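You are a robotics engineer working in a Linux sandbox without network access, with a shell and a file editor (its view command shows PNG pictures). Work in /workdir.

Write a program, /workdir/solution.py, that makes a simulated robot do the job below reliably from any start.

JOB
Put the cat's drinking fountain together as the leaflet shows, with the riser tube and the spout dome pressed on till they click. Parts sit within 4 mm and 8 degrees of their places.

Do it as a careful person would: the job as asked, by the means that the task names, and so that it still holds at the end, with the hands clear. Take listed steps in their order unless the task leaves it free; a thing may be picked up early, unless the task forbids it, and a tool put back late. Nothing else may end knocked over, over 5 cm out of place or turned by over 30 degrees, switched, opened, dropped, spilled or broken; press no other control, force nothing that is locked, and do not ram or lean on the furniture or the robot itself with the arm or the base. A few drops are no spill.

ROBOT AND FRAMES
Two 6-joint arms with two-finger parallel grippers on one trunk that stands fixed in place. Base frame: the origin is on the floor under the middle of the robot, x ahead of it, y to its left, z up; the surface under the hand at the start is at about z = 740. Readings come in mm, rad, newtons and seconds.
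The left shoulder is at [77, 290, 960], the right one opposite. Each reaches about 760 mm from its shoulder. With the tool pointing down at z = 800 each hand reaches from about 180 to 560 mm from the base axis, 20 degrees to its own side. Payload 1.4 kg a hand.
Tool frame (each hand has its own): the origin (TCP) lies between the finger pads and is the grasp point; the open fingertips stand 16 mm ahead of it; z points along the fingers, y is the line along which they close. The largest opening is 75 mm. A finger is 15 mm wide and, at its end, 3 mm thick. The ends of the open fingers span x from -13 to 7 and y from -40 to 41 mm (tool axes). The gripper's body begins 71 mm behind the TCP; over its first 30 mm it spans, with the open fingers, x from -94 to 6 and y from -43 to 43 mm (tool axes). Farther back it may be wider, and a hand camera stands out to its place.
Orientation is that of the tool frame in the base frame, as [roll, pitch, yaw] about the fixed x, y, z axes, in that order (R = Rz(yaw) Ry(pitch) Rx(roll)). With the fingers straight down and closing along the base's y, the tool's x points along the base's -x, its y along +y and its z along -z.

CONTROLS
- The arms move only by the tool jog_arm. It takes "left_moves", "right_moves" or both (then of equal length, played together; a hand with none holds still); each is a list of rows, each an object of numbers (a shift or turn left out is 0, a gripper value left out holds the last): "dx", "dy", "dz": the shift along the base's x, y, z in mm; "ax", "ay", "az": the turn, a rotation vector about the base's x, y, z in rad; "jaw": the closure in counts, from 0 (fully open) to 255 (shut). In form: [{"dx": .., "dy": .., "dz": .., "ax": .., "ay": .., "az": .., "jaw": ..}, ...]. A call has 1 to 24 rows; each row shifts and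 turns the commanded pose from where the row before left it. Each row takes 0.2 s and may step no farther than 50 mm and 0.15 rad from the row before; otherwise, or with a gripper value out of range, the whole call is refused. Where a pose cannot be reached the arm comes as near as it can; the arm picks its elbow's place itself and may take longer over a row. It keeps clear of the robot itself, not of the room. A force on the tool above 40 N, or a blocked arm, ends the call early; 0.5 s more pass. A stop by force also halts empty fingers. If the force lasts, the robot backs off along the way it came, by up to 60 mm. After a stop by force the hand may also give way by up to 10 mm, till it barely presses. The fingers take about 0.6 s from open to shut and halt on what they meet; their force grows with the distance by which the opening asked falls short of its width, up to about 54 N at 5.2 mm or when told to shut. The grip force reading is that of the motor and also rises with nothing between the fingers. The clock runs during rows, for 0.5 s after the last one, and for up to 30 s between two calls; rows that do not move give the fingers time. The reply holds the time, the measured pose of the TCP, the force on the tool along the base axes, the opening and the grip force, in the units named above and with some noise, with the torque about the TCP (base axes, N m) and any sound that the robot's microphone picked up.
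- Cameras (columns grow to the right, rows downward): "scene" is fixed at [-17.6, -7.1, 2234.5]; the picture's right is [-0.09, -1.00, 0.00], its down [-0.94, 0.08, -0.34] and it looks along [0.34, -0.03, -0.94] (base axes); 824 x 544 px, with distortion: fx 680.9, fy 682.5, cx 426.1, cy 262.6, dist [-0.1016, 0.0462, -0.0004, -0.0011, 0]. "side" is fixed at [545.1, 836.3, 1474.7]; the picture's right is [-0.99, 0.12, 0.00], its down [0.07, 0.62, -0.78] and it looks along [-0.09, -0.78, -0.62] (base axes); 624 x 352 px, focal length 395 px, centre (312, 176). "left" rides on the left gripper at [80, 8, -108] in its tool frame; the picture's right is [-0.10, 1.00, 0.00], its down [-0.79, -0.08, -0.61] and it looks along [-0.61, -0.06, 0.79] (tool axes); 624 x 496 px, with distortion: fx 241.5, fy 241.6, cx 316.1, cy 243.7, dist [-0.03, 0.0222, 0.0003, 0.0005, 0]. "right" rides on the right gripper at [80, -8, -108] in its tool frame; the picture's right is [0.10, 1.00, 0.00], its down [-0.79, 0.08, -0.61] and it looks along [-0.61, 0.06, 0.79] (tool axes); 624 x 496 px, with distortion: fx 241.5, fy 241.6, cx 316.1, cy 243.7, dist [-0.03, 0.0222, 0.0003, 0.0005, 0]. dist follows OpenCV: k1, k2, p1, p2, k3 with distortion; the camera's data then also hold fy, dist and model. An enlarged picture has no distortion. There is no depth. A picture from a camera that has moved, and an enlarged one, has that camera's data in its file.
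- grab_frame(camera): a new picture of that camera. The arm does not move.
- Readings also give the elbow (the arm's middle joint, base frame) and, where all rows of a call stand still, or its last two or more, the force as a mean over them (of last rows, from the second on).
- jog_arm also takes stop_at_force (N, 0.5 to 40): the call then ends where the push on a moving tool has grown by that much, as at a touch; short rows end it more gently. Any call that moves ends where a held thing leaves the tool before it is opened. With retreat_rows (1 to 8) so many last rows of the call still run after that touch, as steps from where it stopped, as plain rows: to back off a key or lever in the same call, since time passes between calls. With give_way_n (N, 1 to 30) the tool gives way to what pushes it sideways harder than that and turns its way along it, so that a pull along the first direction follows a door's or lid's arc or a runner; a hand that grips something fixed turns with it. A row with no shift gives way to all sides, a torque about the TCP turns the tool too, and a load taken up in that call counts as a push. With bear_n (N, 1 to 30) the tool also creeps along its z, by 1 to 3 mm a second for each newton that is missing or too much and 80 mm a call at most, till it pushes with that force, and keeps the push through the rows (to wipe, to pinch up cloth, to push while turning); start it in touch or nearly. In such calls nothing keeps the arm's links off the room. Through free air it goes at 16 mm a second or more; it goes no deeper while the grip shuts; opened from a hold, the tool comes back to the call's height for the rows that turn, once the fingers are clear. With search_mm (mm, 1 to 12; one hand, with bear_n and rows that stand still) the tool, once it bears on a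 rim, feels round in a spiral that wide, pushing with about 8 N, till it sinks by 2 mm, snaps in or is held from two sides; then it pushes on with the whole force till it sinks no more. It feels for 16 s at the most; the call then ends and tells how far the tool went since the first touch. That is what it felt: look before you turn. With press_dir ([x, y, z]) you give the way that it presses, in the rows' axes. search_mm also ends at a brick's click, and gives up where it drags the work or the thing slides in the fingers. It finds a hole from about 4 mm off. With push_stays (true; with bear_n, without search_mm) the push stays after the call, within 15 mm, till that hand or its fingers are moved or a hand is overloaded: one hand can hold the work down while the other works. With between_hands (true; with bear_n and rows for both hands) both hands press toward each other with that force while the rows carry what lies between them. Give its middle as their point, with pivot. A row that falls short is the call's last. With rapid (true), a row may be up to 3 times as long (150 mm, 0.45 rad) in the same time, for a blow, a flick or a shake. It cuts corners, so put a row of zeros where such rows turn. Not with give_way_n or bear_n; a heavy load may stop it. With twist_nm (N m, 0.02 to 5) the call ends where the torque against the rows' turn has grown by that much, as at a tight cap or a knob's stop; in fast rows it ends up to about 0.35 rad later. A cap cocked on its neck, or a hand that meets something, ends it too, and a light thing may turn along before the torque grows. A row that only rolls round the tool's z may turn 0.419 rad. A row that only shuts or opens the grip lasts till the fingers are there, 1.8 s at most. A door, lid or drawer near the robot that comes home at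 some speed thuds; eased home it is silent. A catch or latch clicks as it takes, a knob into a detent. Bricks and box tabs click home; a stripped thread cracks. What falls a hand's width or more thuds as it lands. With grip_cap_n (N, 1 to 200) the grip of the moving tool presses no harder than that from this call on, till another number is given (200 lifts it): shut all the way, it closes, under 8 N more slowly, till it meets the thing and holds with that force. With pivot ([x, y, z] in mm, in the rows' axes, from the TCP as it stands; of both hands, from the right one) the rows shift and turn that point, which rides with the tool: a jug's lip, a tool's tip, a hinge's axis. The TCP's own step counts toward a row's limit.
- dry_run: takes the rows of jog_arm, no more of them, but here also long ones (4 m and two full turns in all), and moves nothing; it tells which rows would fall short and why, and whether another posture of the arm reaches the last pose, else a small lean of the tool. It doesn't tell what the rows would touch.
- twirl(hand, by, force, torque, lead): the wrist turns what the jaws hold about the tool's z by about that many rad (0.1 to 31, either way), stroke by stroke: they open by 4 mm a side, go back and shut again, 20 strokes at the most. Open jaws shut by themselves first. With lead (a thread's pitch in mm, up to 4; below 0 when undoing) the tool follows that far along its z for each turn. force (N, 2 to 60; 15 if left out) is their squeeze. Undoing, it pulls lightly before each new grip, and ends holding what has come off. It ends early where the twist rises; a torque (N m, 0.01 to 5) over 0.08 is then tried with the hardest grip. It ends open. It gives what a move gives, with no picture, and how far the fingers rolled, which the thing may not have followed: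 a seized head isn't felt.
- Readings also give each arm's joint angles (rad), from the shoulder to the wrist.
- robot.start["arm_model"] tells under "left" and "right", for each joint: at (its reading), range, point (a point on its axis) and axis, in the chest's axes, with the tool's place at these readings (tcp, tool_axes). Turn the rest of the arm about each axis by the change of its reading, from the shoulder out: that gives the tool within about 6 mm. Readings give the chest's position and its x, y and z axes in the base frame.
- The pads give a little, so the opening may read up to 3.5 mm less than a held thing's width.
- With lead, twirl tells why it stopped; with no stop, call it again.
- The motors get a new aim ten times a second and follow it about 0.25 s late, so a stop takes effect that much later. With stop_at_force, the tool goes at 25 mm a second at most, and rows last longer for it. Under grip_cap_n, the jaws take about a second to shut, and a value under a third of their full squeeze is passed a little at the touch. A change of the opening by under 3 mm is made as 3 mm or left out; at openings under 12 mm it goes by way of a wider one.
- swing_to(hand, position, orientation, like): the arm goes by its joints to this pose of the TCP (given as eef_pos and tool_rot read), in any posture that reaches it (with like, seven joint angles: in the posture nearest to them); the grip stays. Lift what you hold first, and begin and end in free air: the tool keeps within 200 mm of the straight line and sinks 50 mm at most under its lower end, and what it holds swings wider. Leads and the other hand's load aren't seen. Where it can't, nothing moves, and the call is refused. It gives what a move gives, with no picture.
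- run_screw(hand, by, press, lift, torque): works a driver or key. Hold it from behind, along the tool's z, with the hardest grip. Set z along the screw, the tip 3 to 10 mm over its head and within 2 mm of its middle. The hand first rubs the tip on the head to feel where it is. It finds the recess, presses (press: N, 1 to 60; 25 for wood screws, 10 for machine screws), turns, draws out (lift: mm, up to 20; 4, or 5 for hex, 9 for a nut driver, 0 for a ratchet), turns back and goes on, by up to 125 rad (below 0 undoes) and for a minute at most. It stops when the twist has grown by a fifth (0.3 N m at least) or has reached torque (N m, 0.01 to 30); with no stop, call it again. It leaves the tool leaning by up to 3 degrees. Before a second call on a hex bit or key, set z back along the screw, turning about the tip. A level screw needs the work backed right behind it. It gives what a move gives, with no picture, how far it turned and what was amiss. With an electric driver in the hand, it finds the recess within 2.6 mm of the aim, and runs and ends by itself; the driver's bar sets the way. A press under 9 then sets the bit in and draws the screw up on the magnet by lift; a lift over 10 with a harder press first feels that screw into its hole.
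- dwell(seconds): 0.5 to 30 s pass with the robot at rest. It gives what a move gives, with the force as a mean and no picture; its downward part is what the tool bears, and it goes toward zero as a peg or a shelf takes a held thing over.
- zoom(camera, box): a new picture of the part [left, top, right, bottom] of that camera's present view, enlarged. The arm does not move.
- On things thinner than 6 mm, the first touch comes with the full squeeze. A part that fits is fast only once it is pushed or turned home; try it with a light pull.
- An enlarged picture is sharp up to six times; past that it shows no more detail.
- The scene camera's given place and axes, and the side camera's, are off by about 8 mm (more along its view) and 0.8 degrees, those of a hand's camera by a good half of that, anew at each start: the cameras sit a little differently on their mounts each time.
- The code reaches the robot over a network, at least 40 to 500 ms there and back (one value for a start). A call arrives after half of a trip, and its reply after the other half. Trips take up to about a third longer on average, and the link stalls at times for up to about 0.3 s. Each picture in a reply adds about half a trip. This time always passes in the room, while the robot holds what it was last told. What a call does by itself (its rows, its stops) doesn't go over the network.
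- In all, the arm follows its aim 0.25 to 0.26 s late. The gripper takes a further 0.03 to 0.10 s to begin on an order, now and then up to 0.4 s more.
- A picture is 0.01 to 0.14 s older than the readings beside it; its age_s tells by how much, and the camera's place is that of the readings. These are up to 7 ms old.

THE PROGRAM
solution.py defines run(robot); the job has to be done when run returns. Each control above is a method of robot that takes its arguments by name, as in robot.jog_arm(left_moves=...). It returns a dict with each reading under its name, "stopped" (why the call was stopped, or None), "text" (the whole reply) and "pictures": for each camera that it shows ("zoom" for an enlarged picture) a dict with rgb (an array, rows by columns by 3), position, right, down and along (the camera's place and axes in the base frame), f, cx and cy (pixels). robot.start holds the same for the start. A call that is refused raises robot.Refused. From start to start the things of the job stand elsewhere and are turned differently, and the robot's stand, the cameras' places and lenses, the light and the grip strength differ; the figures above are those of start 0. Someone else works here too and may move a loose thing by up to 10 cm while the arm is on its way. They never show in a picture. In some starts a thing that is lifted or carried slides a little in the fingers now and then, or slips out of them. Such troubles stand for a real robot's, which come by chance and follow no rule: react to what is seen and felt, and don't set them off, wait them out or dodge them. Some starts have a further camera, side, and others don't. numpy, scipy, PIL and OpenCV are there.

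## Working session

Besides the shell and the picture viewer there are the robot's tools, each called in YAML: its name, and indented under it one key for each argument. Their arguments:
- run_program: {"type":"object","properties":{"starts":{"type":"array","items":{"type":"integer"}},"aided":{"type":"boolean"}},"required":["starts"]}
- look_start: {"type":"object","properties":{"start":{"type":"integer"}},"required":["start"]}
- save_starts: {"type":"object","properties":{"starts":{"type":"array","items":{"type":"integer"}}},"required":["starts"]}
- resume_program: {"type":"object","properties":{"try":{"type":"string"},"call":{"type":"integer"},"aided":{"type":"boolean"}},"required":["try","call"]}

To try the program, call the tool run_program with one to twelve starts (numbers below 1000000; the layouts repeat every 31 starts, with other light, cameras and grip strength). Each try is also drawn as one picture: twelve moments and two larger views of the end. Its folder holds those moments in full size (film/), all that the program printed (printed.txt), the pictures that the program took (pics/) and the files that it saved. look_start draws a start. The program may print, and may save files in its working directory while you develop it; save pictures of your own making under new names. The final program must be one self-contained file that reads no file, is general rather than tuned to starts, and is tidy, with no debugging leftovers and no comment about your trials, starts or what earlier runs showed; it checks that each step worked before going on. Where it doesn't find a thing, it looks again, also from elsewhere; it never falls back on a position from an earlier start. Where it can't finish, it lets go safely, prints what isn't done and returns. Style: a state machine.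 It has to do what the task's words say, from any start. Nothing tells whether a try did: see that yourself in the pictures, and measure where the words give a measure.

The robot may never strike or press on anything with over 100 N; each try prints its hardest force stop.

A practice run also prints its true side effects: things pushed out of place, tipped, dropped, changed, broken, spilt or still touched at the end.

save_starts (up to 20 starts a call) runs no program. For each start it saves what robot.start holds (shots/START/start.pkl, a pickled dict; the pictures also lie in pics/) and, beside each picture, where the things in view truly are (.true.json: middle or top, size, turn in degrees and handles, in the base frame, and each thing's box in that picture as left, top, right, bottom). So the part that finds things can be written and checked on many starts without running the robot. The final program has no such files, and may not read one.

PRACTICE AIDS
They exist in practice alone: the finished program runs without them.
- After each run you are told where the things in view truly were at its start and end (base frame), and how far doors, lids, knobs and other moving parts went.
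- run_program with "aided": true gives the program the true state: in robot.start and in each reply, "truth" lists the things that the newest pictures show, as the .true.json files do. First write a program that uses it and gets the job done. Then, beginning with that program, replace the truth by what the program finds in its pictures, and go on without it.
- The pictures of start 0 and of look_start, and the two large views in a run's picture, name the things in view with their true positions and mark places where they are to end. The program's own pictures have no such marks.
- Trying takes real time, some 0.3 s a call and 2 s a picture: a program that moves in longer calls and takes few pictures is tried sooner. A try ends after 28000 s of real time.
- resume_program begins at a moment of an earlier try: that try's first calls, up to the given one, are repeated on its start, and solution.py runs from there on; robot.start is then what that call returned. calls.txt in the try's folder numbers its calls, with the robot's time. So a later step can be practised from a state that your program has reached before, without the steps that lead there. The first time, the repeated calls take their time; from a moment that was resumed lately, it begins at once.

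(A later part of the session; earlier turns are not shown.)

View /workdir/start0/pics/000_scene.png

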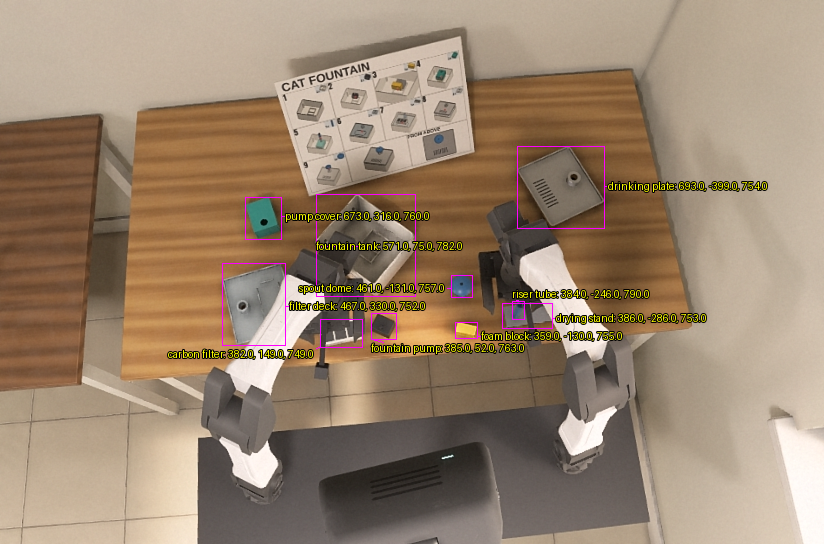

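View /workdir/start0/pics/000_side.png

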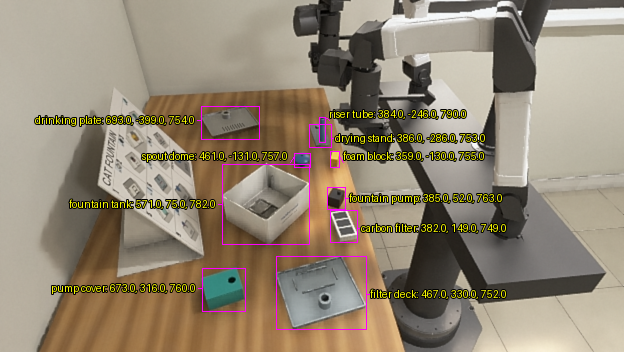

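```bash
cd /workdir; ls runs; ls runs/019_start18 runs/019_start18/ck; grep -v ' see ' runs/019_start18/log.txt | cut -c1-200 | head -220
```

```text
001_start0
003_start18
004_start18
004_start5
005_start18
006_start6
007_start6
008_start18
009_start15
010_start12
010_start18
011_start18
012_start18
013_start18
014_start18
015_start18
016_start18
017_start18
018_start18
018_start9
019_start18
019_start9
020_start18
020_start49
021_start18
runs/019_start18:
calls.txt
ck
film
film.png
joints.txt
log.txt
ov
pics
printed.txt
solution.py
start.pkl

runs/019_start18/ck:
0000_prepare.pkl
0008_approach.pkl
0008_choose.pkl
0008_plan.pkl
0008_survey.pkl
0012_take.pkl
0017_carry.pkl
0018_set_down.pkl
0025_approach.pkl
0025_choose.pkl
0025_plan.pkl
0030_take.pkl
0035_carry.pkl
0037_fit.pkl
0042_release.pkl
0045_check.pkl
0046_approach.pkl
0046_choose.pkl
0046_plan.pkl
0051_take.pkl
0054_recover.pkl
0057_survey.pkl
0060_approach.pkl
0060_choose.pkl
0060_plan.pkl
0063_take.pkl
0068_carry.pkl
0071_fit.pkl
0078_release.pkl
0081_check.pkl
0082_approach.pkl
0082_plan.pkl
0087_take.pkl
0092_recover.pkl
0094_carry.pkl
0094_choose.pkl
0094_plan.pkl
0094_survey.pkl
0097_fit.pkl
0135_recover.pkl
0137_carry.pkl
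0137_choose.pkl
0137_plan.pkl
0137_survey.pkl
0138_set_down.pkl
0146_approach.pkl
0146_plan.pkl
0149_take.pkl
0154_carry.pkl
0156_fit.pkl
0172_recover.pkl
0174_carry.pkl
0174_choose.pkl
0174_plan.pkl
0174_survey.pkl
0176_set_down.pkl
0183_recover.pkl
0186_survey.pkl
0188_approach.pkl
0188_choose.pkl
0188_plan.pkl
0191_take.pkl
0196_carry.pkl
0199_fit.pkl
0204_release.pkl
0207_check.pkl
0208_approach.pkl
0208_choose.pkl
0208_plan.pkl
0212_take.pkl
0217_carry.pkl
0220_fit.pkl
0254_recover.pkl
0256_carry.pkl
0256_choose.pkl
0256_plan.pkl
0256_survey.pkl
0258_fit.pkl
0277_release.pkl
0280_check.pkl
0281_approach.pkl
0281_choose.pkl
0281_plan.pkl
0285_take.pkl
0290_carry.pkl
0293_fit.pkl
0306_press.pkl
0322_recover.pkl
0324_carry.pkl
0324_choose.pkl
0324_plan.pkl
0324_survey.pkl
0326_fit.pkl
0330_press.pkl
0346_recover.pkl
0348_carry.pkl
0348_choose.pkl
0348_plan.pkl
0348_survey.pkl
0350_fit.pkl
0356_press.pkl
0372_recover.pkl
0374_carry.pkl
0374_choose.pkl
0374_plan.pkl
0374_survey.pkl
0376_fit.pkl
0380_press.pkl
0396_recover.pkl
0398_carry.pkl
0398_choose.pkl
0398_plan.pkl
0398_survey.pkl
0400_fit.pkl
0406_press.pkl
0422_recover.pkl
0424_carry.pkl
0424_choose.pkl
0424_plan.pkl
0424_survey.pkl
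0426_fit.pkl
0432_press.pkl
0448_recover.pkl
0450_carry.pkl
0450_choose.pkl
0450_plan.pkl
0450_survey.pkl
0452_fit.pkl
0456_press.pkl
0472_recover.pkl
0474_carry.pkl
0474_choose.pkl
0474_plan.pkl
0474_survey.pkl
0476_fit.pkl
0482_press.pkl
0498_recover.pkl
0500_carry.pkl
0500_choose.pkl
0500_plan.pkl
0500_survey.pkl
0502_fit.pkl
0508_press.pkl
0524_recover.pkl
0526_carry.pkl
0526_choose.pkl
0526_plan.pkl
0526_survey.pkl
0528_fit.pkl
0532_press.pkl
0548_recover.pkl
0550_choose.pkl
0550_finish.pkl
0550_plan.pkl
0550_survey.pkl
== #0 t=0 real=0 prepare None 
== #8 t=7 real=12 survey None 
== #8 t=7 real=12 choose None 
== #8 t=7 real=15 plan tank 
== #8 t=7 real=15 approach tank 
  #12 move l [ -0.6  -6.3 -25.2  -3.9  -1.3   2.3] -> [ 0.0 -0.4  0.4 -0.1 -0.2 -0.1] F [ 1.7 -0.7  0.5] calls 1 
== #12 t=21 real=29 take tank true c=[418.0, 46.0, 782.0] yaw=-6.0 tilt=0 z=[740.0, 825.0] | est [418.1  45.4 740.2] yaw -5.6 lean 0.1
  #14 move l [  1.4   1.3 -26.1  -0.5   0.2   0.0] -> [-0.0 -0.4 -0.5 -0.1  0.1  0.2] F [-0.2  0.1  0.3] calls 1 
  #15 left {} F [0.2, 0.6, 0.4] op 2.8 54.7 | 
  #16 move l [ 0.0  0.0 35.0  0.0  0.0  0.0] -> [ 1.2 -0.2  3.6 -0.0 -0.5 -0.1] F [-0.3  0.5 -3.5] calls 1 
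== #17 t=26 real=41 carry tank true c=[416.0, 47.0, 812.0] yaw=-5.0 tilt=1 z=[767.0, 856.0] | est [416.   46.7 769.9] yaw -5.4 lean 0.8
== #18 t=31 real=49 set_down tank 
  #20 move l [ -1.5  -4.8 -27.6   0.1  -1.6   0.5] -> [ 0.1  0.6 -4.0 -0.1 -0.3  0.3] F [0.7 1.2 2.4] calls 1 
  #21 move l [  0.1   0.6 -13.0  -0.1  -0.3   0.3] -> [ -0.9  -0.3 -11.4   0.1  -0.1   0.2] F [0.2 1.9 8.1] calls 1 
  #24 move l [ 0.0  0.0 50.0  0.0  0.0  0.0] -> [-1.5  1.3 -0.7  0.5  0.4  0.0] F [ 0.3 -0.4 -1. ] calls 1 
== #25 t=39 real=67 choose tank true c=[326.0, -24.0, 782.0] yaw=45.0 tilt=0 z=[740.0, 825.0] | est [326.4 -24.7 740.2] yaw 44.7 lean 0.2
== #25 t=39 real=67 plan pump 
== #25 t=39 real=67 approach pump 
  #30 move r [  1.9   0.1 -22.7  -1.1   0.3   1.5] -> [-0.8  0.2  1.2  0.2 -0.0 -0.0] F [-0.7 -2.4  0.3] calls 1 
== #30 t=55 real=84 take pump true c=[263.0, 89.0, 763.0] yaw=64.0 tilt=0 z=[740.0, 786.0] | est [263.   88.6 740. ] yaw 64.4 lean 0.2
  #32 move r [  1.6  -0.2 -37.6   0.0  -0.2  -0.1] -> [-0.3 -0.0 -0.0  0.3  0.1  0.1] F [-0.8 -0.5  0.6] calls 1 
  !! TRUTH moved pump [263.0, 89.0, 763.0] 64.0 -> [260.0, 91.0, 763.0] 55.0 #33
  #33 right {} F [-0.2, -1.2, -0.2] op 43.4 54.7 | 
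  #34 move r [ 0.0  0.0 35.0  0.0  0.0  0.0] -> [-0.7  0.4  2.3  0.2 -0.3  0.2] F [ 0.8  0.9 -1.6] calls 1 
== #35 t=60 real=95 carry pump true c=[260.0, 91.0, 795.0] yaw=55.0 tilt=0 z=[772.0, 818.0] | est [260.2  90.  772.8] yaw 55.0 lean 2.4
== #37 t=64 real=104 fit pump 
  #38 move r [ -0.3   0.5 -82.0  -0.1   0.6  -0.3] -> [ 1.2 -0.2  0.2  0.1 -0.0  0.1] F [ 0.2 -0.2 -0.7] calls 1 
  #40 lower r [ 1.4  1.9 -4.7  0.1 -0.0  0.4] -> [ 0.1 -1.1 10.7 -0.1  0.1 -0.1] F [ 0.1 -1.1  2.2] calls 1 
  enter 9.5 True height 1.3 [ 0.3  0.3  1.2  0.1 -0.3 -0.1]
  #42 move r [-0.2 -0.2 -7.2 -0.1  0.3  0.1] -> [-0.3 -0.8 -6.8 -0.0  0.2  0.1] F [-1.  -1.4  4. ] calls 1 
== #42 t=72 real=119 release pump true c=[308.0, -4.0, 768.0] yaw=45.0 tilt=3 z=[744.0, 792.0] | est [307.2  -3.9 744. ] yaw 44.6 lean 0.1
  #45 move r [ 0.0  0.0 99.9  0.0  0.0  0.0] -> [-1.4 -0.2 -0.2 -0.2  0.2 -0.2] F [ 0.3  1.  -0.2] calls 1 
== #45 t=77 real=124 check pump 
== #46 t=77 real=126 choose pump true c=[308.0, -4.0, 767.0] yaw=45.0 tilt=0 z=[744.0, 790.0] | est [306.9  -4.2 743.3] yaw 44.7 lean 0.2
== #46 t=77 real=126 plan foam 
== #46 t=77 real=126 approach foam 
  #51 move l [  2.2   5.7 -27.6   0.6  -0.3  -0.2] -> [-0.1 -0.1  0.3  0.1 -0.6  0.0] F [ 0.4 -0.6  1.3] calls 1 
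== #51 t=91 real=142 take foam true c=[401.0, 217.0, 755.0] yaw=-34.0 tilt=0 z=[740.0, 770.0] | est [401.1 216.6 739.9] yaw -33.5 lean 0.1
  #53 move l [ -0.0   2.7 -26.2   0.5  -0.8   0.0] -> [ 0.3  1.1  0.6  0.3 -0.1 -0.0] F [ 0.6 -0.4  0.8] calls 1 
  #54 left {} F [0.0, -1.3, -0.3] op 34.4 4.5 | stopped in row 5 (left hand): the held thing left the tool; the commanded pose is now the measured one
!! setback stopped in row 5 (left hand): the held thing left the tool; the commanded pose is now the measured one
== #54 t=94 real=147 recover foam true c=[402.0, 216.0, 755.0] yaw=-33.0 tilt=0 z=[740.0, 770.0] | est [401.1 216.7 739.9] yaw -33.4 lean 0.2
  #57 move l [  0.0   0.0 131.6   0.0   0.0   0.0] -> [ 0.4  0.8 -0.5  0.1  0.1  0.0] F [ 0.7 -0.3 -0.5] calls 1 
== #57 t=100 real=154 survey foam 
  truth foam {'name': 'foam block', 'centre': [402.0, 216.0, 755.0], 'size': [44.0, 22.0, 30.0], 'yaw': -33.0, 'tilt': 0, 'foot_top_z': [740.0, 770.0]}
== #60 t=104 real=160 choose foam true c=[402.0, 216.0, 755.0] yaw=-33.0 tilt=0 z=[740.0, 770.0] | est [402. 216. 740.] yaw -33.0 lean 0.0
== #60 t=104 real=160 plan foam 
== #60 t=104 real=160 approach foam 
  #63 move l [  2.5  -1.4 -24.8  -0.3  -0.7  -0.3] -> [ 2.3 -0.8  0.8  0.0 -0.7 -0.0] F [ 0.4 -0.2  0.4] calls 1 
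== #63 t=110 real=167 take foam true c=[402.0, 216.0, 755.0] yaw=-33.0 tilt=0 z=[740.0, 770.0] | est [402.1 216.  740. ] yaw -33.3 lean 0.1
  #65 move l [  1.3  -0.6 -24.6   0.1  -0.8  -0.2] -> [ 2.0 -0.4  0.6 -0.1 -0.4 -0.0] F [-0.5  0.7  1. ] calls 1 
  #67 move l [ 0.0  0.0 35.0  0.0  0.0  0.0] -> [-0.7  0.2  0.5  0.1  0.3 -0.0] F [-1.   0.2 -0.4] calls 1 
== #68 t=115 real=175 carry foam true c=[402.0, 216.0, 789.0] yaw=-33.0 tilt=0 z=[774.0, 804.0] | est [403.4 216.8 775.8] yaw -33.5 lean 3.1
== #71 t=122 real=188 fit foam 
  #72 move l [ -5.5  -3.5 -80.2  -0.6   1.5  -0.0] -> [ 1.1  0.1 -0.5 -0.0  0.2 -0.4] F [-0.3 -0.4  0.1] calls 1 
  #74 lower l [ 1.3 -1.2 -5.9 -0.2  0.3 -0.7] -> [-1.3 -0.0  5.2  0.3  0.1  0.1] F [-0.4 -0.6  3.1] calls 1 
  #76 stir l  F [-0.3 -0.2  2.7] calls 1 
  enter 9.5 True height -0.4 [-4.1  3.1 -1.2  1.1  2.4 -0.7]
  #78 move l [ 2.7 -2.4 -4.7 -1.1 -2.4  0.7] -> [ 2.2 -0.1 -5.1 -0.2 -0.6  0.1] F [ 0.4 -0.3  1.1] calls 1 
== #78 t=138 real=219 release foam true c=[331.0, -30.0, 764.0] yaw=-135.0 tilt=17 z=[747.0, 782.0] | est [326.9 -28.  742.3] yaw -135.6 lean 0.8
  #81 move l [ 0.0  0.0 98.5  0.0  0.0  0.0] -> [-0.8 -0.0  2.8  0.0  0.0  0.0] F [-0.6 -0.4 -0.7] calls 1 
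== #81 t=143 real=225 check foam 
== #82 t=143 real=228 plan foam 
== #82 t=143 real=228 approach foam 
  #87 move r [ -5.1   2.5 -26.9  -0.1  -0.1  -0.4] -> [-4.0  1.2  0.4  0.1 -0.1 -0.6] F [-0.3  0.   1.2] calls 1 
== #87 t=160 real=248 take foam true c=[332.0, -31.0, 762.0] yaw=-135.0 tilt=25 z=[744.0, 781.0] | est [330.6 -29.8 745.7] yaw -135.4 lean 10.3
  #89 move r [ -2.8   0.1 -25.5   0.2   0.2  -0.5] -> [-2.3 -0.5  0.8  0.4 -0.2 -0.5] F [-0.3  0.1 -0.1] calls 1 
  #91 move r [ 0.0  0.0 35.0  0.0  0.0  0.0] -> [-3.1 -1.1  0.7 -0.4  0.4 -0.4] F [-0.1  0.  -0.7] calls 1 
!! setback not where expected: foam
== #92 t=166 real=260 recover foam true c=[337.0, -27.0, 797.0] yaw=-135.0 tilt=25 z=[778.0, 815.0] | est [335.1 -27.3 780. ] yaw -135.0 lean 10.8
  #93 move r [ 0.0  0.0 92.8  0.0  0.0  0.0] -> [-2.0 -0.0  1.2 -0.2  0.3 -0.6] F [-1.2 -0.2 -1. ] calls 1 
== #94 t=169 real=268 survey foam 
== #94 t=169 real=268 choose foam true c=[339.0, -26.0, 888.0] yaw=-134.0 tilt=25 z=[869.0, 907.0] | est [332.  -22.1 870.8] yaw -133.6 lean 22.3
== #94 t=169 real=268 plan foam 
== #94 t=169 real=268 carry foam true c=[339.0, -26.0, 888.0] yaw=-134.0 tilt=25 z=[869.0, 907.0] | est [332.  -22.1 870.8] yaw -133.6 lean 22.3
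== #97 t=177 real=285 fit foam 
  #98 move r [ -1.4  -3.7 -81.7   2.5   3.9   0.4] -> [-3.5 -0.3 -2.5 -0.5  1.6  0.5] F [-0.1  1.3  0.6] calls 1 
  #100 move r [-2.1 -0.9 -4.3  0.1  1.3  0.1] -> [-1.2  0.9 -1.4 -0.2  0.4  0.3] F [-1.5 -0.5  0.7] calls 1 
  #102 lower r [-1.6  0.9 -6.6  0.1  0.4  0.2] -> [-3.2 -1.7 -3.8 -0.5  1.1  0.1] F [-1.1 -0.2 10. ] calls 1 
  #104 stir r  F [-0.1  0.7  3.9] calls 1 
  #106 move r [-3.8 -1.0  7.5  0.0  1.2  0.2] -> [-2.4 -1.5 -0.3 -0.5  0.9 -0.1] F [ 0.  -0.7  0.6] calls 1 
  enter 9.5 False height 24.2 [ 2.8  1.7 23.8  0.5 -0.9  0.1]
  #107 move r [-2.4 -1.5 -7.3 -0.5  0.9 -0.1] -> [-3.7 -3.4 -1.6 -0.9  1.0  0.1] F [-1.2  0.5  0. ] calls 1 
  #109 move r [-4.2 -3.5 -1.4 -0.9  1.0  0.0] -> [-2.2 -1.5 -1.0 -0.5  0.6 -0.1] F [ 0.2  0.5 -0.6] calls 1 
  #111 move r [-2.5 -1.9 -0.9 -0.4  0.6 -0.1] -> [-0.1 -0.5 -0.5 -0.2  0.3 -0.0] F [ 0.2 -0.2 -0.6] calls 1 
  #113 lower r [-0.2 -0.3 -5.2 -0.1  0.1 -0.1] -> [-0.5 -0.8 -4.4 -0.1  0.2 -0.1] F [-0.3 -0.5  9.8] calls 1 
  #115 stir r  F [0.3 1.5 6.2] calls 1 
  #117 move r [-0.2  0.0  7.5  0.2  0.1 -0.3] -> [-1.3 -2.0 -1.2 -0.4  0.7  0.2] F [-0.5  0.  -0.7] calls 1 
  enter 9.5 False height 25.0 [ 1.7  2.3 24.7  0.4 -0.7 -0.2]
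  #118 move r [-1.3 -2.0 -8.2 -0.4  0.7  0.2] -> [-4.0 -1.2 -2.5 -0.6  1.0 -0.1] F [ 0.1 -0.8  1.5] calls 1 
  #120 move r [-4.4 -0.7 -2.2 -0.7  0.8  0.1] -> [-0.4 -0.0 -0.7 -0.0  0.2  0.1] F [-1.1 -1.4  0. ] calls 1 
  #122 move r [-2.4  0.7 -0.4 -0.2  0.3  0.3] -> [-0.6  0.4 -1.0 -0.1  0.1  0.2] F [ 0.5  0.4 -0.3] calls 1 
  #124 lower r [-1.4  1.3 -5.7 -0.0 -0.1  0.3] -> [-1.3  0.7 -4.6 -0.1  0.1  0.2] F [ 0.7 -0.9 11. ] calls 1 
  #126 stir r  F [0.7 0.3 6.2] calls 1 
  #128 move r [-1.2  1.8  7.5  0.3  0.1  0.3] -> [ 2.4  1.7  3.8  0.3 -0.3 -0.0] F [ 0.1  0.9 -1.3] calls 1 
  enter 9.5 False height 19.9 [-2.6 -1.9 19.8 -0.3  0.3  0.0]
  #129 move r [ 2.4  1.7 -3.2  0.3 -0.3 -0.0] -> [-1.7 -0.2 -0.4 -0.2  0.4  0.2] F [-1.1 -0.9  0.3] calls 1 
  #131 lower r [-1.8  0.1 -5.3 -0.2  0.4  0.1] -> [-0.8 -0.3 -4.5 -0.2  0.4  0.0] F [ 0.5 -0.3 11.5] calls 1 
  #133 stir r  F [0.6 0.1 6.6] calls 1 
  #135 move r [-1.5  0.8  7.8  0.3  0.5 -0.0] -> [ 1.0  0.3  0.9 -0.1 -0.0  0.0] F [ 0.5  1.1 -0.4] calls 1 
  enter 9.5 False height 22.7 [-1.0 -0.3 22.6  0.1  0.0 -0.0]
!! setback does not go in
== #135 t=231 real=408 recover foam true c=[329.0, -28.0, 779.0] yaw=44.0 tilt=2 z=[763.0, 795.0] | est [328.6 -29.4 765.8] yaw 44.6 lean 0.2
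  #136 move r [  0.0   0.0 104.6   0.0   0.0   0.0] -> [ 1.9  2.4  2.0  0.4 -0.4 -0.2] F [ 0.1 -1.2 -0.4] calls 1 
== #137 t=234 real=415 survey foam 
== #137 t=234 real=415 choose foam true c=[328.0, -29.0, 882.0] yaw=44.0 tilt=2 z=[866.0, 897.0] | est [326.5 -31.5 868.6] yaw 44.5 lean 1.0
== #137 t=234 real=415 plan foam 
== #137 t=234 real=415 carry foam true c=[328.0, -29.0, 882.0] yaw=44.0 tilt=2 z=[866.0, 897.0] | est [326.5 -31.5 868.6] yaw 44.5 lean 1.0
== #138 t=240 real=423 set_down foam 
  #140 move r [  0.9  -2.1 -23.5  -0.9   1.7  -0.0] -> [-0.4 -3.1 -0.7 -0.4  0.1  0.3] F [-1.2 -0.2  4.3] calls 1 
  #141 move r [-0.4 -3.1 -9.7 -0.4  0.1  0.3] -> [ 1.2 -2.6 -4.3 -0.8 -0.3  0.3] F [0.9 0.6 4.4] calls 1 
  #142 move r [  1.2  -2.6 -13.3  -0.8  -0.3   0.3] -> [ 0.3 -2.9 -5.3 -0.7 -0.3  0.1] F [1.1 1.4 5.1] calls 1 
  #145 move r [ 0.0  0.0 50.0  0.0  0.0  0.0] -> [-0.9 -0.5 -0.1  0.1  0.2  0.0] F [-0.3 -1.  -1.5] calls 1 
== #146 t=249 real=441 plan foam 
== #146 t=249 real=441 approach foam 
  #149 move r [ -0.1  -4.4 -29.1  -0.8   0.0  -0.7] -> [ 1.9 -1.3  1.8 -0.3 -0.4  0.0] F [ 0.6 -0.5  0.5] calls 1 
== #149 t=254 real=448 take foam true c=[301.0, -349.0, 755.0] yaw=30.0 tilt=0 z=[740.0, 770.0] | est [ 301.1 -347.9  739.8] yaw 29.7 lean 0.2
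  #151 move r [  1.4  -2.9 -24.1  -0.8  -0.9  -0.1] -> [ 2.4 -1.6  1.5 -0.2 -0.6 -0.0] F [0.2 0.5 0.5] calls 1 
  #153 move r [ 0.0  0.0 35.0  0.0  0.0  0.0] -> [-1.9 -0.2 -0.7 -0.0  0.5 -0.1] F [ 0.1  0.  -0.7] calls 1 
== #154 t=259 real=458 carry foam true c=[302.0, -349.0, 790.0] yaw=30.0 tilt=0 z=[775.0, 806.0] | est [ 303.6 -347.3  775.8] yaw 30.6 lean 3.4
== #156 t=265 real=467 fit foam 
  #157 move r [ -0.7   0.9 -78.9   1.2   1.5   0.9] -> [-2.7  2.3 -1.0  0.2  0.2  0.2] F [0.1 0.5 1.7] calls 1 
  #159 move r [-2.6  1.9 -1.2  0.2 -0.3 -0.5] -> [-1.2  0.6 -0.1  0.2  0.1  0.0] F [1.7 0.7 0. ] calls 1 
  #161 move r [-2.1  1.9  0.3  0.2 -0.1  0.1] -> [-1.2  1.3  0.1  0.1 -0.0 -0.0] F [ 1.1  0.8 -1.1] calls 1 
  #163 lower r [-1.5  1.2 -4.7  0.3 -0.2  0.0] -> [ 0.0  0.5  4.5  0.1 -0.1 -0.1] F [-0.6 -1.2  3.3] calls 1 
  #165 stir r  F [-0.5 -0.8  4.1] calls 1 
  #167 move r [ 1.0 -1.2 17.4  6.6  4.6  0.4] -> [ 0.9  2.3  1.9  0.5 -0.3  0.1] F [-0.6 -0.4 -0.7] calls 1 
  enter 9.5 False height 21.8 [-1.0 -2.6 21.6 -0.5  0.3 -0.1]
  #168 move r [ 0.9  2.3 -5.1  0.5 -0.3  0.1] -> [-1.0  0.1 -1.7  0.0  0.3  0.0] F [-0.9 -0.9  0.8] calls 1 
  #170 move r [-1.2  1.2 -3.1  3.5  4.8 -0.9] -> [ 0.4 -0.6 -5.1  0.2  0.1 -0.1] F [-2.  -1.2  2.7] calls 1 
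  #172 right {} F [-0.9, 0.2, 0.8] op 36.0 4.2 | stopped in row 8 (right hand): the held thing left the tool; the commanded pose is now the measured one
  #172 lower r [ 0.2 -0.4 -9.9  0.2  0.2 -0.3] -> [  2.0   0.1 -11.2   0.5  -0.3  -0.4] F [-0.9  0.2  0.8] calls 1 stopped in row 8 (right hand): the held thing left the tool; the commanded pose is no
!! setback stopped in row 8 (right hand): the held thing left the tool; the commanded pose is now the measured one
== #172 t=290 real=508 recover foam true c=[329.0, -29.0, 780.0] yaw=44.0 tilt=3 z=[764.0, 795.0] | est [328.  -30.  765.9] yaw 45.1 lean 0.6
  #173 move r [  0.0   0.0 109.4   0.0   0.0   0.0] -> [-0.4  1.2  3.6 -0.0 -0.0  0.6] F [-0.4  0.1 -0.4] calls 1 
== #174 t=293 real=513 survey foam 
== #174 t=293 real=513 choose foam true c=[330.0, -28.0, 885.0] yaw=44.0 tilt=3 z=[870.0, 901.0] | est [328.  -29.9 873. ] yaw 45.0 lean 0.5
== #174 t=293 real=513 plan foam 
== #174 t=293 real=515 carry foam true c=[330.0, -28.0, 885.0] yaw=44.0 tilt=3 z=[870.0, 901.0] | est [328.  -29.9 873. ] yaw 45.0 lean 0.5
== #176 t=299 real=522 set_down foam 
  #178 move r [  2.8   2.7 -24.3  -0.5  -1.0   1.8] -> [ 5.0  0.5 -1.2 -0.1 -1.0  0.4] F [-0.3 -1.3  2.9] calls 1 
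  #179 move r [  5.0   0.5 -10.2  -0.1  -1.0   0.4] -> [ 3.6  0.2 -9.4 -0.0 -0.8  0.1] F [-2.3 -1.1  5.3] calls 1 
  #182 move r [ 0.0  0.0 50.0  0.0  0.0  0.0] -> [ 2.9  0.2  2.0  0.1 -0.6  0.1] F [ 0.8  0.  -0.9] calls 1 
!! setback not where expected: foam
== #183 t=308 real=539 recover foam true c=[469.0, -202.0, 803.0] yaw=-1.0 tilt=1 z=[788.0, 818.0] | est [ 470.1 -199.7  740. ] yaw -0.3 lean 0.0
  #186 move r [ 0.0  0.0 87.5  0.0  0.0  0.0] -> [ 1.5  0.2  1.2 -0.0 -0.4  0.0] F [ 1.7  0.6 -0.1] calls 1 
== #186 t=314 real=544 survey foam 
  truth foam {'name': 'foam block', 'centre': [469.0, -202.0, 755.0], 'size': [44.0, 22.0, 30.0], 'yaw': -2.0, 'tilt': 0, 'foot_top_z': [740.0, 770.0]}
== #188 t=318 real=548 choose foam true c=[469.0, -202.0, 755.0] yaw=-2.0 tilt=0 z=[740.0, 770.0] | est [ 469. -202.  740.] yaw -2.0 lean 0.0
== #188 t=318 real=548 plan foam 
== #188 t=318 real=548 approach foam 
  #191 move r [  5.6   1.0 -26.4   1.2  -1.1   0.5] -> [ 1.5 -0.0  0.3  0.4 -0.1  0.1] F [-1.4  0.5  0.6] calls 1 
== #191 t=326 real=557 take foam true c=[469.0, -202.0, 755.0] yaw=-2.0 tilt=0 z=[740.0, 770.0] | est [ 469.  -202.1  740. ] yaw -1.5 lean 0.0
  #193 move r [  1.9  -1.9 -24.3   0.2  -0.4  -0.3] -> [ 1.2 -1.3  0.4  0.1 -0.2 -0.0] F [-1.6  0.8  1.3] calls 1 
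  #195 move r [ 0.0  0.0 35.0  0.0  0.0  0.0] -> [ 0.0 -0.4  0.6 -0.1  0.1  0.0] F [-0.8  0.4 -0.9] calls 1 
== #196 t=332 real=566 carry foam true c=[468.0, -202.0, 789.0] yaw=-2.0 tilt=0 z=[774.0, 804.0] | est [ 468.2 -199.1  774.8] yaw -1.8 lean 1.9
== #199 t=340 real=578 fit foam 
  #200 move r [  0.2  -3.5 -79.1  -1.1   0.3   0.4] -> [-0.0  0.2  0.5  0.2 -0.0  0.1] F [ 0.6 -0.5  0.5] calls 1 
  #202 lower r [ 1.1 -0.5 -3.4  0.2 -0.7 -0.1] -> [ 0.7 -0.3 10.0  0.1  0.0  0.2] F [-0.2 -0.5  3.7] calls 1 
  enter 9.5 True height 1.2 [-0.0 -0.3  1.1  0.0  0.4 -0.3]
  #204 move r [-0.2  0.3 -7.1 -0.0 -0.4  0.3] -> [ 1.2 -1.0 -6.9 -0.0 -0.3  0.0] F [-0.8  0.7  4.6] calls 1 
== #204 t=349 real=591 release foam true c=[331.0, -28.0, 759.0] yaw=-136.0 tilt=3 z=[744.0, 775.0] | est [329.  -27.1 744.1] yaw -135.4 lean 0.4
  #207 move r [  0.0   0.0 101.3   0.0   0.0   0.0] -> [-0.2  0.9 -0.0  0.0 -0.0 -0.2] F [-0.8  0.1 -0.7] calls 1 
== #207 t=354 real=596 check foam 
== #208 t=354 real=599 choose foam true c=[330.0, -27.0, 759.0] yaw=-136.0 tilt=0 z=[744.0, 774.0] | est [330.  -27.6 743.4] yaw -135.6 lean 0.1
== #208 t=354 real=599 plan cover 
== #208 t=354 real=599 approach cover 
  #212 move l [  1.1   8.5 -25.0   0.9  -1.0   0.3] -> [ 0.6 -0.2  1.2  0.3 -0.7 -0.1] F [ 0.6 -0.8  0.6] calls 1 
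== #212 t=366 real=610 take cover true c=[507.0, 228.0, 760.0] yaw=-149.0 tilt=0 z=[740.0, 780.0] | est [507.5 228.2 739.9] yaw -149.2 lean 0.1
  #214 move l [ -0.3   2.5 -27.8   0.3  -1.0  -0.1] -> [-0.9 -0.6 -0.5  0.1 -0.4 -0.1] F [2.3 0.5 0.8] calls 1 
  !! TRUTH moved cover [508.0, 228.0, 760.0] -150.0 -> [508.0, 227.0, 761.0] -169.0 #215
  #215 left {} F [-1.1, 0.3, 0.1] op 57.4 54.2 | 
  #216 move l [ 0.0  0.0 35.0  0.0  0.0  0.0] -> [ 0.6  0.8  3.1  0.0 -0.4  0.1] F [ 0.6  1.  -0.6] calls 1 
== #217 t=372 real=620 carry cover true c=[508.0, 227.0, 792.0] yaw=-169.0 tilt=1 z=[771.0, 813.0] | est [507.8 225.8 773.1] yaw -168.5 lean 2.2
== #220 t=381 real=636 fit cover 
  #221 move l [-10.2  -8.7 -79.2   0.0   0.6   0.0] -> [-0.4 -0.3 -0.2  0.5  0.4  0.1] F [ 0.6 -0.8 -0.2] calls 1 
  #223 lower l [-0.1 -1.3 -5.9  0.6  0.7  0.0] -> [ 0.9 -2.0  2.2 -0.1  0.3 -0.2] F [-0.6  2.1  5.7] calls 1 
  #225 stir l  F [-0.8  1.   6.2] calls 1 
  #227 move l [ 2.0 -2.5 13.9  0.1  0.4 -0.8] -> [ 0.6 -1.1  2.8  0.1  0.0  0.0] F [-0.2  0.5 -0.5] calls 1 
  enter 9.5 False height 20.8 [-0.6  1.0 20.8 -0.1 -0.0 -0.0]
  #228 move l [ 0.6 -1.1 -4.2  0.1  0.0  0.0] -> [-2.0  2.1 -1.7  0.7  0.6  0.1] F [-0.2  1.3  0.3] calls 1 
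  #230 move l [-1.7  1.7 -1.2  0.7  0.6 -0.0] -> [ 0.5 -0.6  0.3 -0.1 -0.0  0.0] F [-1.   0.4  0. ] calls 1 
  #232 lower l [ 0.4 -0.6 -4.5 -0.2 -0.0 -0.0] -> [ 1.2 -1.6  2.4 -0.2 -0.1 -0.0] F [-0.2  1.   7.7] calls 1 
  #234 stir l  F [0.  0.  5.3] calls 1 
  #236 move l [ 2.3 -2.4 13.7 -0.2  0.1 -0.6] -> [ 1.7 -2.7  3.1 -0.2 -0.4 -0.4] F [-2.1  0.8 -0.5] calls 1 
  enter 9.5 False height 20.7 [-1.9  2.8 20.4  0.2  0.4  0.4]
  #237 move l [ 1.7 -2.7 -3.9 -0.2 -0.4 -0.4] -> [-3.2  2.8 -2.6  0.7  1.0 -0.1] F [0.  0.3 1.3] calls 1 
  #239 move l [-2.5  2.7 -2.3  0.6  1.1 -0.3] -> [ 0.2 -1.4 -1.1 -0.1 -0.1 -0.2] F [-1.6  2.   0.7] calls 1 
  #241 lower l [ 0.5 -0.4 -5.9 -0.1  0.1  0.0] -> [ 1.8 -2.3  2.6 -0.2  0.3 -0.0] F [0.  1.  5.6] calls 1 
  #243 stir l  F [ 0.5 -1.6  6.8] calls 1 
  #245 move l [ 3.2 -2.9 13.7 -0.3  0.2 -0.6] -> [ 1.0 -2.4  2.3 -0.4 -0.3 -0.1] F [ 0.8 -1.1 -1.1] calls 1 
  enter 9.5 False height 21.6 [-1.2  2.6 21.2  0.4  0.3  0.1]
  #246 move l [ 1.0 -2.4 -4.7 -0.4 -0.3 -0.1] -> [ 1.9 -1.5 -0.7 -0.3  0.0  0.0] F [ 0.5 -0.4 -0.5] calls 1 
  #248 move l [ 2.1 -1.9 -0.4 -0.3 -0.0 -0.1] -> [ 1.5 -1.6 -0.3 -0.3 -0.2  0.1] F [-1.5  1.2  0. ] calls 1 
  #250 lower l [ 1.5 -1.3 -5.1 -0.2 -0.1  0.0] -> [ 0.1 -0.1  2.7 -0.0  0.2  0.0] F [ 0.9 -0.2  7.5] calls 1 
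  #252 stir l  F [-0.3  0.5  5.5] calls 1 
  #254 move l [ 1.2 -0.4 13.8 -0.1  0.2 -0.4] -> [ 0.1 -2.1  1.3 -0.2  0.0 -0.0] F [-0.3  0.9 -1. ] calls 1 
  enter 9.5 False height 22.4 [-0.1  2.3 22.2  0.2 -0.0  0.0]
!! setback does not go in
== #254 t=432 real=737 recover cover true c=[315.0, -13.0, 784.0] yaw=45.0 tilt=0 z=[763.0, 804.0] | est [316.2 -11.2 765.5] yaw 44.9 lean 0.3
  #255 move l [  0.0   0.0 101.2   0.0   0.0   0.0] -> [ 0.3 -1.1  1.1 -0.0  0.1  0.0] F [ 1.1 -1.7 -0.6] calls 1 
== #256 t=435 real=743 survey cover 
== #256 t=435 real=743 choose cover true c=[315.0, -11.0, 884.0] yaw=45.0 tilt=0 z=[863.0, 904.0] | est [315.2 -10.4 865.5] yaw 44.9 lean 0.2
== #256 t=435 real=743 plan cover 
== #256 t=435 real=743 carry cover true c=[315.0, -11.0, 884.0] yaw=45.0 tilt=0 z=[863.0, 904.0] | est [315.2 -10.4 865.5] yaw 44.9 lean 0.2
== #258 t=437 real=748 fit cover 
  #259 move l [  0.5  -0.4 -80.3  -0.1  -0.2  -0.0] -> [-0.3  0.5 -0.5 -0.1 -0.1 -0.0] F [ 0.   0.3 -0.1] calls 1 
  #261 lower l [ 0.4  0.2 -6.4 -0.1 -0.0 -0.1] -> [ 0.4 -0.2  2.6 -0.2 -0.1  0.1] F [0.  0.2 5.8] calls 1 
  #263 stir l  F [-0.6 -0.1  4.1] calls 1 
  #265 move l [ 1.3  0.1 13.8 -0.3  0.0 -0.6] -> [ 0.7 -0.8  1.8 -0.4 -0.3 -0.4] F [ 0.9 -0.3 -1.6] calls 1 
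  enter 9.5 False height 22.1 [-0.9  1.1 21.7  0.4  0.3  0.4]
  #266 move l [ 0.7 -0.8 -5.2 -0.4 -0.3 -0.4] -> [-1.2  0.1  0.3  0.1  0.1 -0.1] F [-0.3  1.5  0.3] calls 1 
  #268 lower l [-0.2  1.0 -4.1  0.1  0.3  0.0] -> [ 1.0  0.1  2.5 -0.2 -0.1  0.0] F [0.9 0.  6.4] calls 1 
  #270 stir l  F [0.8 1.2 4.9] calls 1 
  #272 move l [ 1.3  0.0 13.5 -0.6  0.2 -0.4] -> [ 1.0 -0.7  3.5 -0.5 -0.1 -0.0] F [-0.3  1.  -0.7] calls 1 
  enter 9.5 False height 20.5 [-1.0  1.0 20.0  0.5  0.1  0.0]
  #273 move l [ 1.0 -0.7 -3.5 -0.5 -0.1 -0.0] -> [-0.4 -0.3  0.8 -0.1  0.1 -0.1] F [ 0.2 -0.3 -0.1] calls 1 
  #275 lower l [ 0.6 -0.5 -3.5 -0.3  0.2 -0.1] -> [-0.3 -0.4 10.8 -0.1  0.4 -0.1] F [-0.6 -0.3  3.3] calls 1 
  enter 9.5 True height 1.2 [-0.2  0.3  0.8 -0.0 -0.5  0.2]
  #277 move l [ 0.4 -0.3 -6.8  0.0  0.5 -0.2] -> [-0.6  0.4 -6.6 -0.1  0.1 -0.2] F [-0.3 -0.2  2.3] calls 1 
```

```bash
cd /workdir; ls runs/019_start18/pics | head -8; ls runs/019_start18/ov | sed -n 1,12p; head -c 1500 runs/019_start9/calls.txt; grep -rhoE "[^.;]*(fell short|falls short|would meet|could not)[^|]{0,200}" runs/0{18,19}_start9/*.txt | sort | uniq -c | sort -rn | head -8; python - <<'E'
import pickle,collections,re
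o=pickle.load(open('/workdir/runs/020_start49/zone.pkl','rb'))
c=collections.Counter(re.sub(r'[-0-9.]+','#',t)[:260] for T,q,t in o)
for k,v in c.most_common(6): print(v,k)
E
grep ' see ' runs/019_start18/log.txt | grep -E '^  #(31|35|37|39|68|71|73|196|199|201|213|217|220|222|286|290|293) ' | cut -c1-170
```

```text
000_left.json
000_left.png
000_right.json
000_right.png
000_scene.json
000_scene.png
000_side.json
000_side.png
011.jpg
011_cover.pkl
011_deck.pkl
011_dome.pkl
011_foam.pkl
011_plate.pkl
011_tank.pkl
013.jpg
013_tank.pkl
017.jpg
017_tank.pkl
019.jpg
1 1.2 s jog_arm
2 1.4 s zoom
3 3.1 s jog_arm
4 3.2 s zoom
5 4.5 s jog_arm
6 4.7 s zoom
7 6.4 s jog_arm
8 6.5 s zoom
9 13.2 s jog_arm
10 15.8 s jog_arm
11 15.8 s zoom
12 18.9 s jog_arm
13 19.0 s zoom
14 20.9 s jog_arm
15 22.7 s jog_arm
16 24.1 s jog_arm
17 24.1 s zoom
18 30.3 s jog_arm
19 32.7 s jog_arm
20 32.8 s zoom
21 35.4 s jog_arm
22 36.6 s jog_arm
23 37.4 s jog_arm
24 38.5 s jog_arm
25 40.3 s jog_arm
26 40.4 s zoom
27 47.0 s jog_arm
28 50.4 s jog_arm
29 50.5 s zoom
30 53.1 s jog_arm
31 53.2 s zoom
32 55.4 s jog_arm
33 57.1 s jog_arm
34 58.5 s jog_arm
35 58.6 s zoom
36 63.5 s jog_arm
37 63.6 s zoom
38 67.3 s jog_arm
39 67.3 s zoom
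40 68.3 s jog_arm
41 68.4 s zoom
42 70.4 s jog_arm
43 70.5 s zoom
44 76.1 s jog_arm
45 76.1 s zoom
46 77.5 s jog_arm
47 78.3 s jog_arm
48 78.3 s zoom
49 80.3 s jog_arm
50 80.4 s zoom
51 85.9 s jog_arm
52 86.0 s zoom
53 87.4 s jog_arm
54 88.2 s jog_arm
55 88.3 s zoom
56 89.3 s jog_arm
57 89.4 s zoom
58 91.3 s jog_arm
59 91.4 s zoom
60 96.9 s jog_arm
61 97.0 s zoom
62 98.3 s jog_arm
63 99.1 s jog_arm
64 99.2 s zoom
65 100.4 s jog_arm
66 100.4 s zoom
67 102.4 s jog_arm
68 102.5 s zoom
69 108.1 s jog_arm
70 108.2 s zoom
71 109.6 s jog_arm
72 112.6 s jog_arm
73 112.7 s zoom
74 114.4 s jog_arm
75 114.5 s zoom
76 118.4 s jog_arm
77 118.5 s zoom
78 120.8 s jog_arm
79 120.9 s zoom
80 122.5 s jog_arm
81 123.3 s jog_arm
82 124.5 s jog_arm
83 127.3 s jog_arm
84 127.4 s zoom
85 132.9 s jog_arm
86 138.4 s jog_arm
87 141.8 s jog_arm
88 141.9 s zoom
89 145.5 s 226 every row is in reach
51 right hand would fall short: row # (row #: the arm would meet the robot's body; short by # mm and # rad; no clear posture reaches the last pose from here; it does with the tool turned by [#, #, #] rad about the base axes)
33 right hand would fall short: row # (row #: the arm would meet the robot's body; short by # mm and # rad; no clear posture reaches the last pose from here)
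33 right hand would fall short: row # (row #: joint # at its end (# is at the shoulder); short by # mm and # rad; another posture of the arm reaches the last pose)
15 right hand would fall short: row #, #, # (row #: joint # at its end (# is at the shoulder); short by # mm and # rad; no clear posture reaches the last pose from here; it does with the tool turned by [#, #, #] rad about the base axes)
15 right hand would fall short: row #, # (row #: joint # at its end (# is at the shoulder); short by # mm and # rad; another posture of the arm reaches the last pose)
  #31 see right pump m=0.60 sh=0.31 d=[ 2.4 -1.2  0.1 -0.1 -0.2 -0.2] sd=[1.3 1.0 1.3 0.3 0.4 0.5] 0.1s
  #35 see right pump m=0.73 sh=0.70 d=[-3.4  2.3  0.3 -1.4 -2.0 -0.1] sd=[1.9 1.7 2.0 3.0 3.0 3.1] 0.2s
  #37 see right tank m=0.81 sh=0.77 d=[-0.3 -0.4 -1.4 -0.1  0.2 -0.3] sd=[5.2 5.0 3.8 1.1 1.1 1.2] 0.1s
  #37 see right pump m=0.86 sh=0.76 d=[-0.2  0.2 -0.2 -0.1 -0.1 -0.2] sd=[1.6 1.6 1.5 3.1 3.1 3.1] 0.3s
  #39 see right tank m=0.57 sh=0.29 d=[-0.5  1.7 -0.3  0.2  0.1  0.1] sd=[2.0 2.0 2.1 0.5 0.5 0.6] 0.1s
  #39 see right pump m=0.81 sh=0.77 d=[ 0.0  0.1 -0.1  0.2  0.0 -0.1] sd=[0.7 0.6 0.6 1.0 1.0 0.9] 0.0s
  #68 see left foam m=0.55 sh=0.65 d=[ 0.6  0.7  1.1  2.4 -1.4 -0.1] sd=[1.7 1.9 2.0 3.0 3.0 3.1] 0.2s
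  #71 see left tank m=0.73 sh=0.86 d=[-10.0  -5.8   1.5  -0.6   1.1  -0.2] sd=[6.9 6.7 5.1 1.6 1.6 1.7] 0.2s
  #71 see left pump m=0.49 sh=0.88 d=[ 0.4 -0.2  0.4 -0.1  0.3 -0.0] sd=[0.4 0.4 0.4 0.5 0.5 0.4] 0.7s
  #71 see left foam m=0.71 sh=0.74 d=[ 0.1 -0.5  0.0  0.1 -0.3  0.0] sd=[1.5 1.5 1.6 3.1 3.1 3.1] 0.3s
  #73 see left pump m=0.59 sh=0.81 d=[-0.2 -1.3 -0.8  0.4  0.6 -0.2] sd=[2.8 2.5 2.1 0.8 0.8 0.8] 0.1s
  #73 see left foam m=0.59 sh=0.48 d=[ 0.3 -0.3 -0.7  0.4  0.3  0.2] sd=[0.6 0.7 0.9 1.2 1.3 1.6] 0.0s
  #196 see right foam m=0.44 sh=0.70 d=[0.0 2.5 0.5 1.7 0.3 0.2] sd=[1.5 2.0 2.0 3.0 3.0 3.1] 0.2s
  #199 see right tank m=0.81 sh=0.80 d=[ 0.6 -6.2  0.8 -1.3 -0.3 -0.1] sd=[6.7 6.8 5.1 1.7 1.7 1.7] 0.2s
  #199 see right pump m=0.63 sh=0.88 d=[-0.1 -0.0  0.1 -0.0  0.1  0.0] sd=[0.3 0.3 0.4 0.4 0.4 0.3] 0.0s
  #199 see right foam m=0.76 sh=0.70 d=[ 0.2 -0.2 -0.6 -0.1 -0.4 -0.2] sd=[1.5 1.5 1.6 3.1 3.1 3.1] 0.5s
  #201 see right tank m=0.63 sh=0.11 d=[ 1.4 -0.7  0.9  0.1  0.0 -0.2] sd=[1.9 1.9 2.1 0.5 0.5 0.6] 0.1s
  #201 see right pump m=0.56 sh=0.82 d=[ 2.1 -0.8  0.3  0.2 -0.4 -0.4] sd=[1.9 1.9 2.1 0.6 0.6 0.6] 0.2s
  #201 see right foam m=0.70 sh=0.44 d=[-0.0  0.1 -0.3  0.2  0.4 -0.0] sd=[0.7 0.6 0.8 1.2 1.2 1.6] 0.0s
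  #213 see left cover m=0.74 sh=1.00 d=[ 0.8  3.3  0.3  0.2 -0.4  0.0] sd=[1.0 2.3 1.5 0.5 0.5 0.5] 0.1s
  #217 see left cover m=0.59 sh=0.84 d=[-0.3 -1.8  1.3 -1.0  1.7 -1.3] sd=[1.6 2.0 2.0 3.0 3.0 3.0] 0.2s
  #220 see left tank m=0.77 sh=0.61 d=[-14.6  -9.4  -2.5  -0.6   0.9  -0.1] sd=[7.0 6.9 5.1 1.6 1.6 1.7] 0.3s
  #220 see left pump m=0.64 sh=0.40 d=[-1.9  1.2  1.7 10.4 15.4 -2.0] sd=[0.3 0.4 0.4 0.5 0.5 0.2] 0.7s
  #220 see left cover m=0.70 sh=0.89 d=[-0.4 -0.5 -0.2 -0.4  0.6  0.1] sd=[1.5 1.5 1.5 3.1 3.1 3.0] 0.3s
  #222 see left tank m=0.80 sh=0.29 d=[-1.0 -0.1 -1.4  0.0  0.1 -0.0] sd=[2.8 2.6 2.2 0.7 0.8 0.7] 0.1s
  #222 see left cover m=0.66 sh=0.71 d=[ 0.1  0.1  0.2 -0.0 -0.1 -0.0] sd=[0.5 0.5 0.5 0.7 0.7 0.6] 0.0s
  #286 see right riser m=0.72 sh=1.00 d=[-0.3  0.0  0.7 -0.2  0.2 -0.0] sd=[1.6 2.8 1.6 0.5 0.5 0.5] 0.1s
  #290 see right riser m=0.69 sh=0.70 d=[ 0.3 -0.2  0.6 -0.3  0.4 -0.3] sd=[1.5 2.0 2.0 3.0 3.0 3.1] 0.1s
  #293 see right tank m=0.86 sh=0.51 d=[ 1.0  2.9  3.0  1.0 -0.1 -0.4] sd=[8.3 8.1 5.4 1.7 1.7 2.1] 0.2s
  #293 see right pump m=0.05 sh=0.21 d=[-0.1  0.0  0.3 -0.1 -0.1 -0.0] sd=[0.8 0.7 2.4 1.6 1.6 1.3] 0.7s
  #293 see right cover m=0.68 sh=0.94 d=[-0.0  0.4  0.3  0.2  0.1 -0.0] sd=[0.4 0.5 0.5 0.5 0.5 0.3] 0.1s
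  #293 see right riser m=0.68 sh=0.70 d=[ 0.5  0.7 -0.6  0.2 -0.2  0.8] sd=[1.6 1.6 1.7 3.1 3.1 4.2] 0.3s
```

```bash
cd /workdir; ls runs/019_start18/pics | sed -n 9,20p; ls runs/019_start18/pics | wc -l; grep -rhE "body|short" runs/0*/log.txt runs/0*/printed.txt | cut -c1-420 | head -8; grep -rh "joints allow" runs/0*/*.txt | cut -c1-400 | head -3; cat runs/019_start18/pics/000_left.json
```

```text
002_zoom.json
002_zoom.png
004_zoom.json
004_zoom.png
007_zoom.json
007_zoom.png
009_zoom.json
009_zoom.png
013_zoom.json
013_zoom.png
016_zoom.json
016_zoom.png
320
{'stopped': None, 'text': 'left hand would fall short: row 1 (row 1: joint 4 at its end (1 is at the shoulder); short by 216.0 mm and 0.0 rad; no clear posture reaches the last pose from here)', 'left hand would fall short': 'row 1 (row 1: joint 4 at its end (1 is at the shoulder); short by 216.0 mm and 0.0 rad; no clear posture reaches the last pose from here)', 'pictures': {}}
left joints allow a turn about the tool's z of: [2.443, -1.745]
['stopped', 'text', 'time', 'left_eef_pos', 'left_tool_rot', 'left_wrist_force', 'left_torque', 'left_opening', 'left_finger_force', 'left_joint angles', 'left_elbow', 'right_eef_pos', 'right_tool_rot', 'right_wrist_force', 'right_torque', 'right_opening', 'right_finger_force', 'right_joint angles', 'right_elbow', "left joints allow a turn about the tool's z of", 'chest position', 'chest axes', 'p
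  #17 left {'stop_at_force': 20} F [-3.7, 0.6, 12.3] op 66.0 | left joints allow a turn about the tool's z of: [1.571, -1.745]
{"position": [253.7, 222.9, 1085.2], "right": [0.0976, 0.9951, 0.0129], "down": [0.7753, -0.0841, 0.6259], "along": [0.624, -0.0511, -0.7798], "f": 241.5, "cx": 316.1, "cy": 243.7, "fy": 241.6, "dist": [-0.03, 0.0222, 0.0003, 0.0005, 0], "model": "radial", "age_s": 0.107}
```

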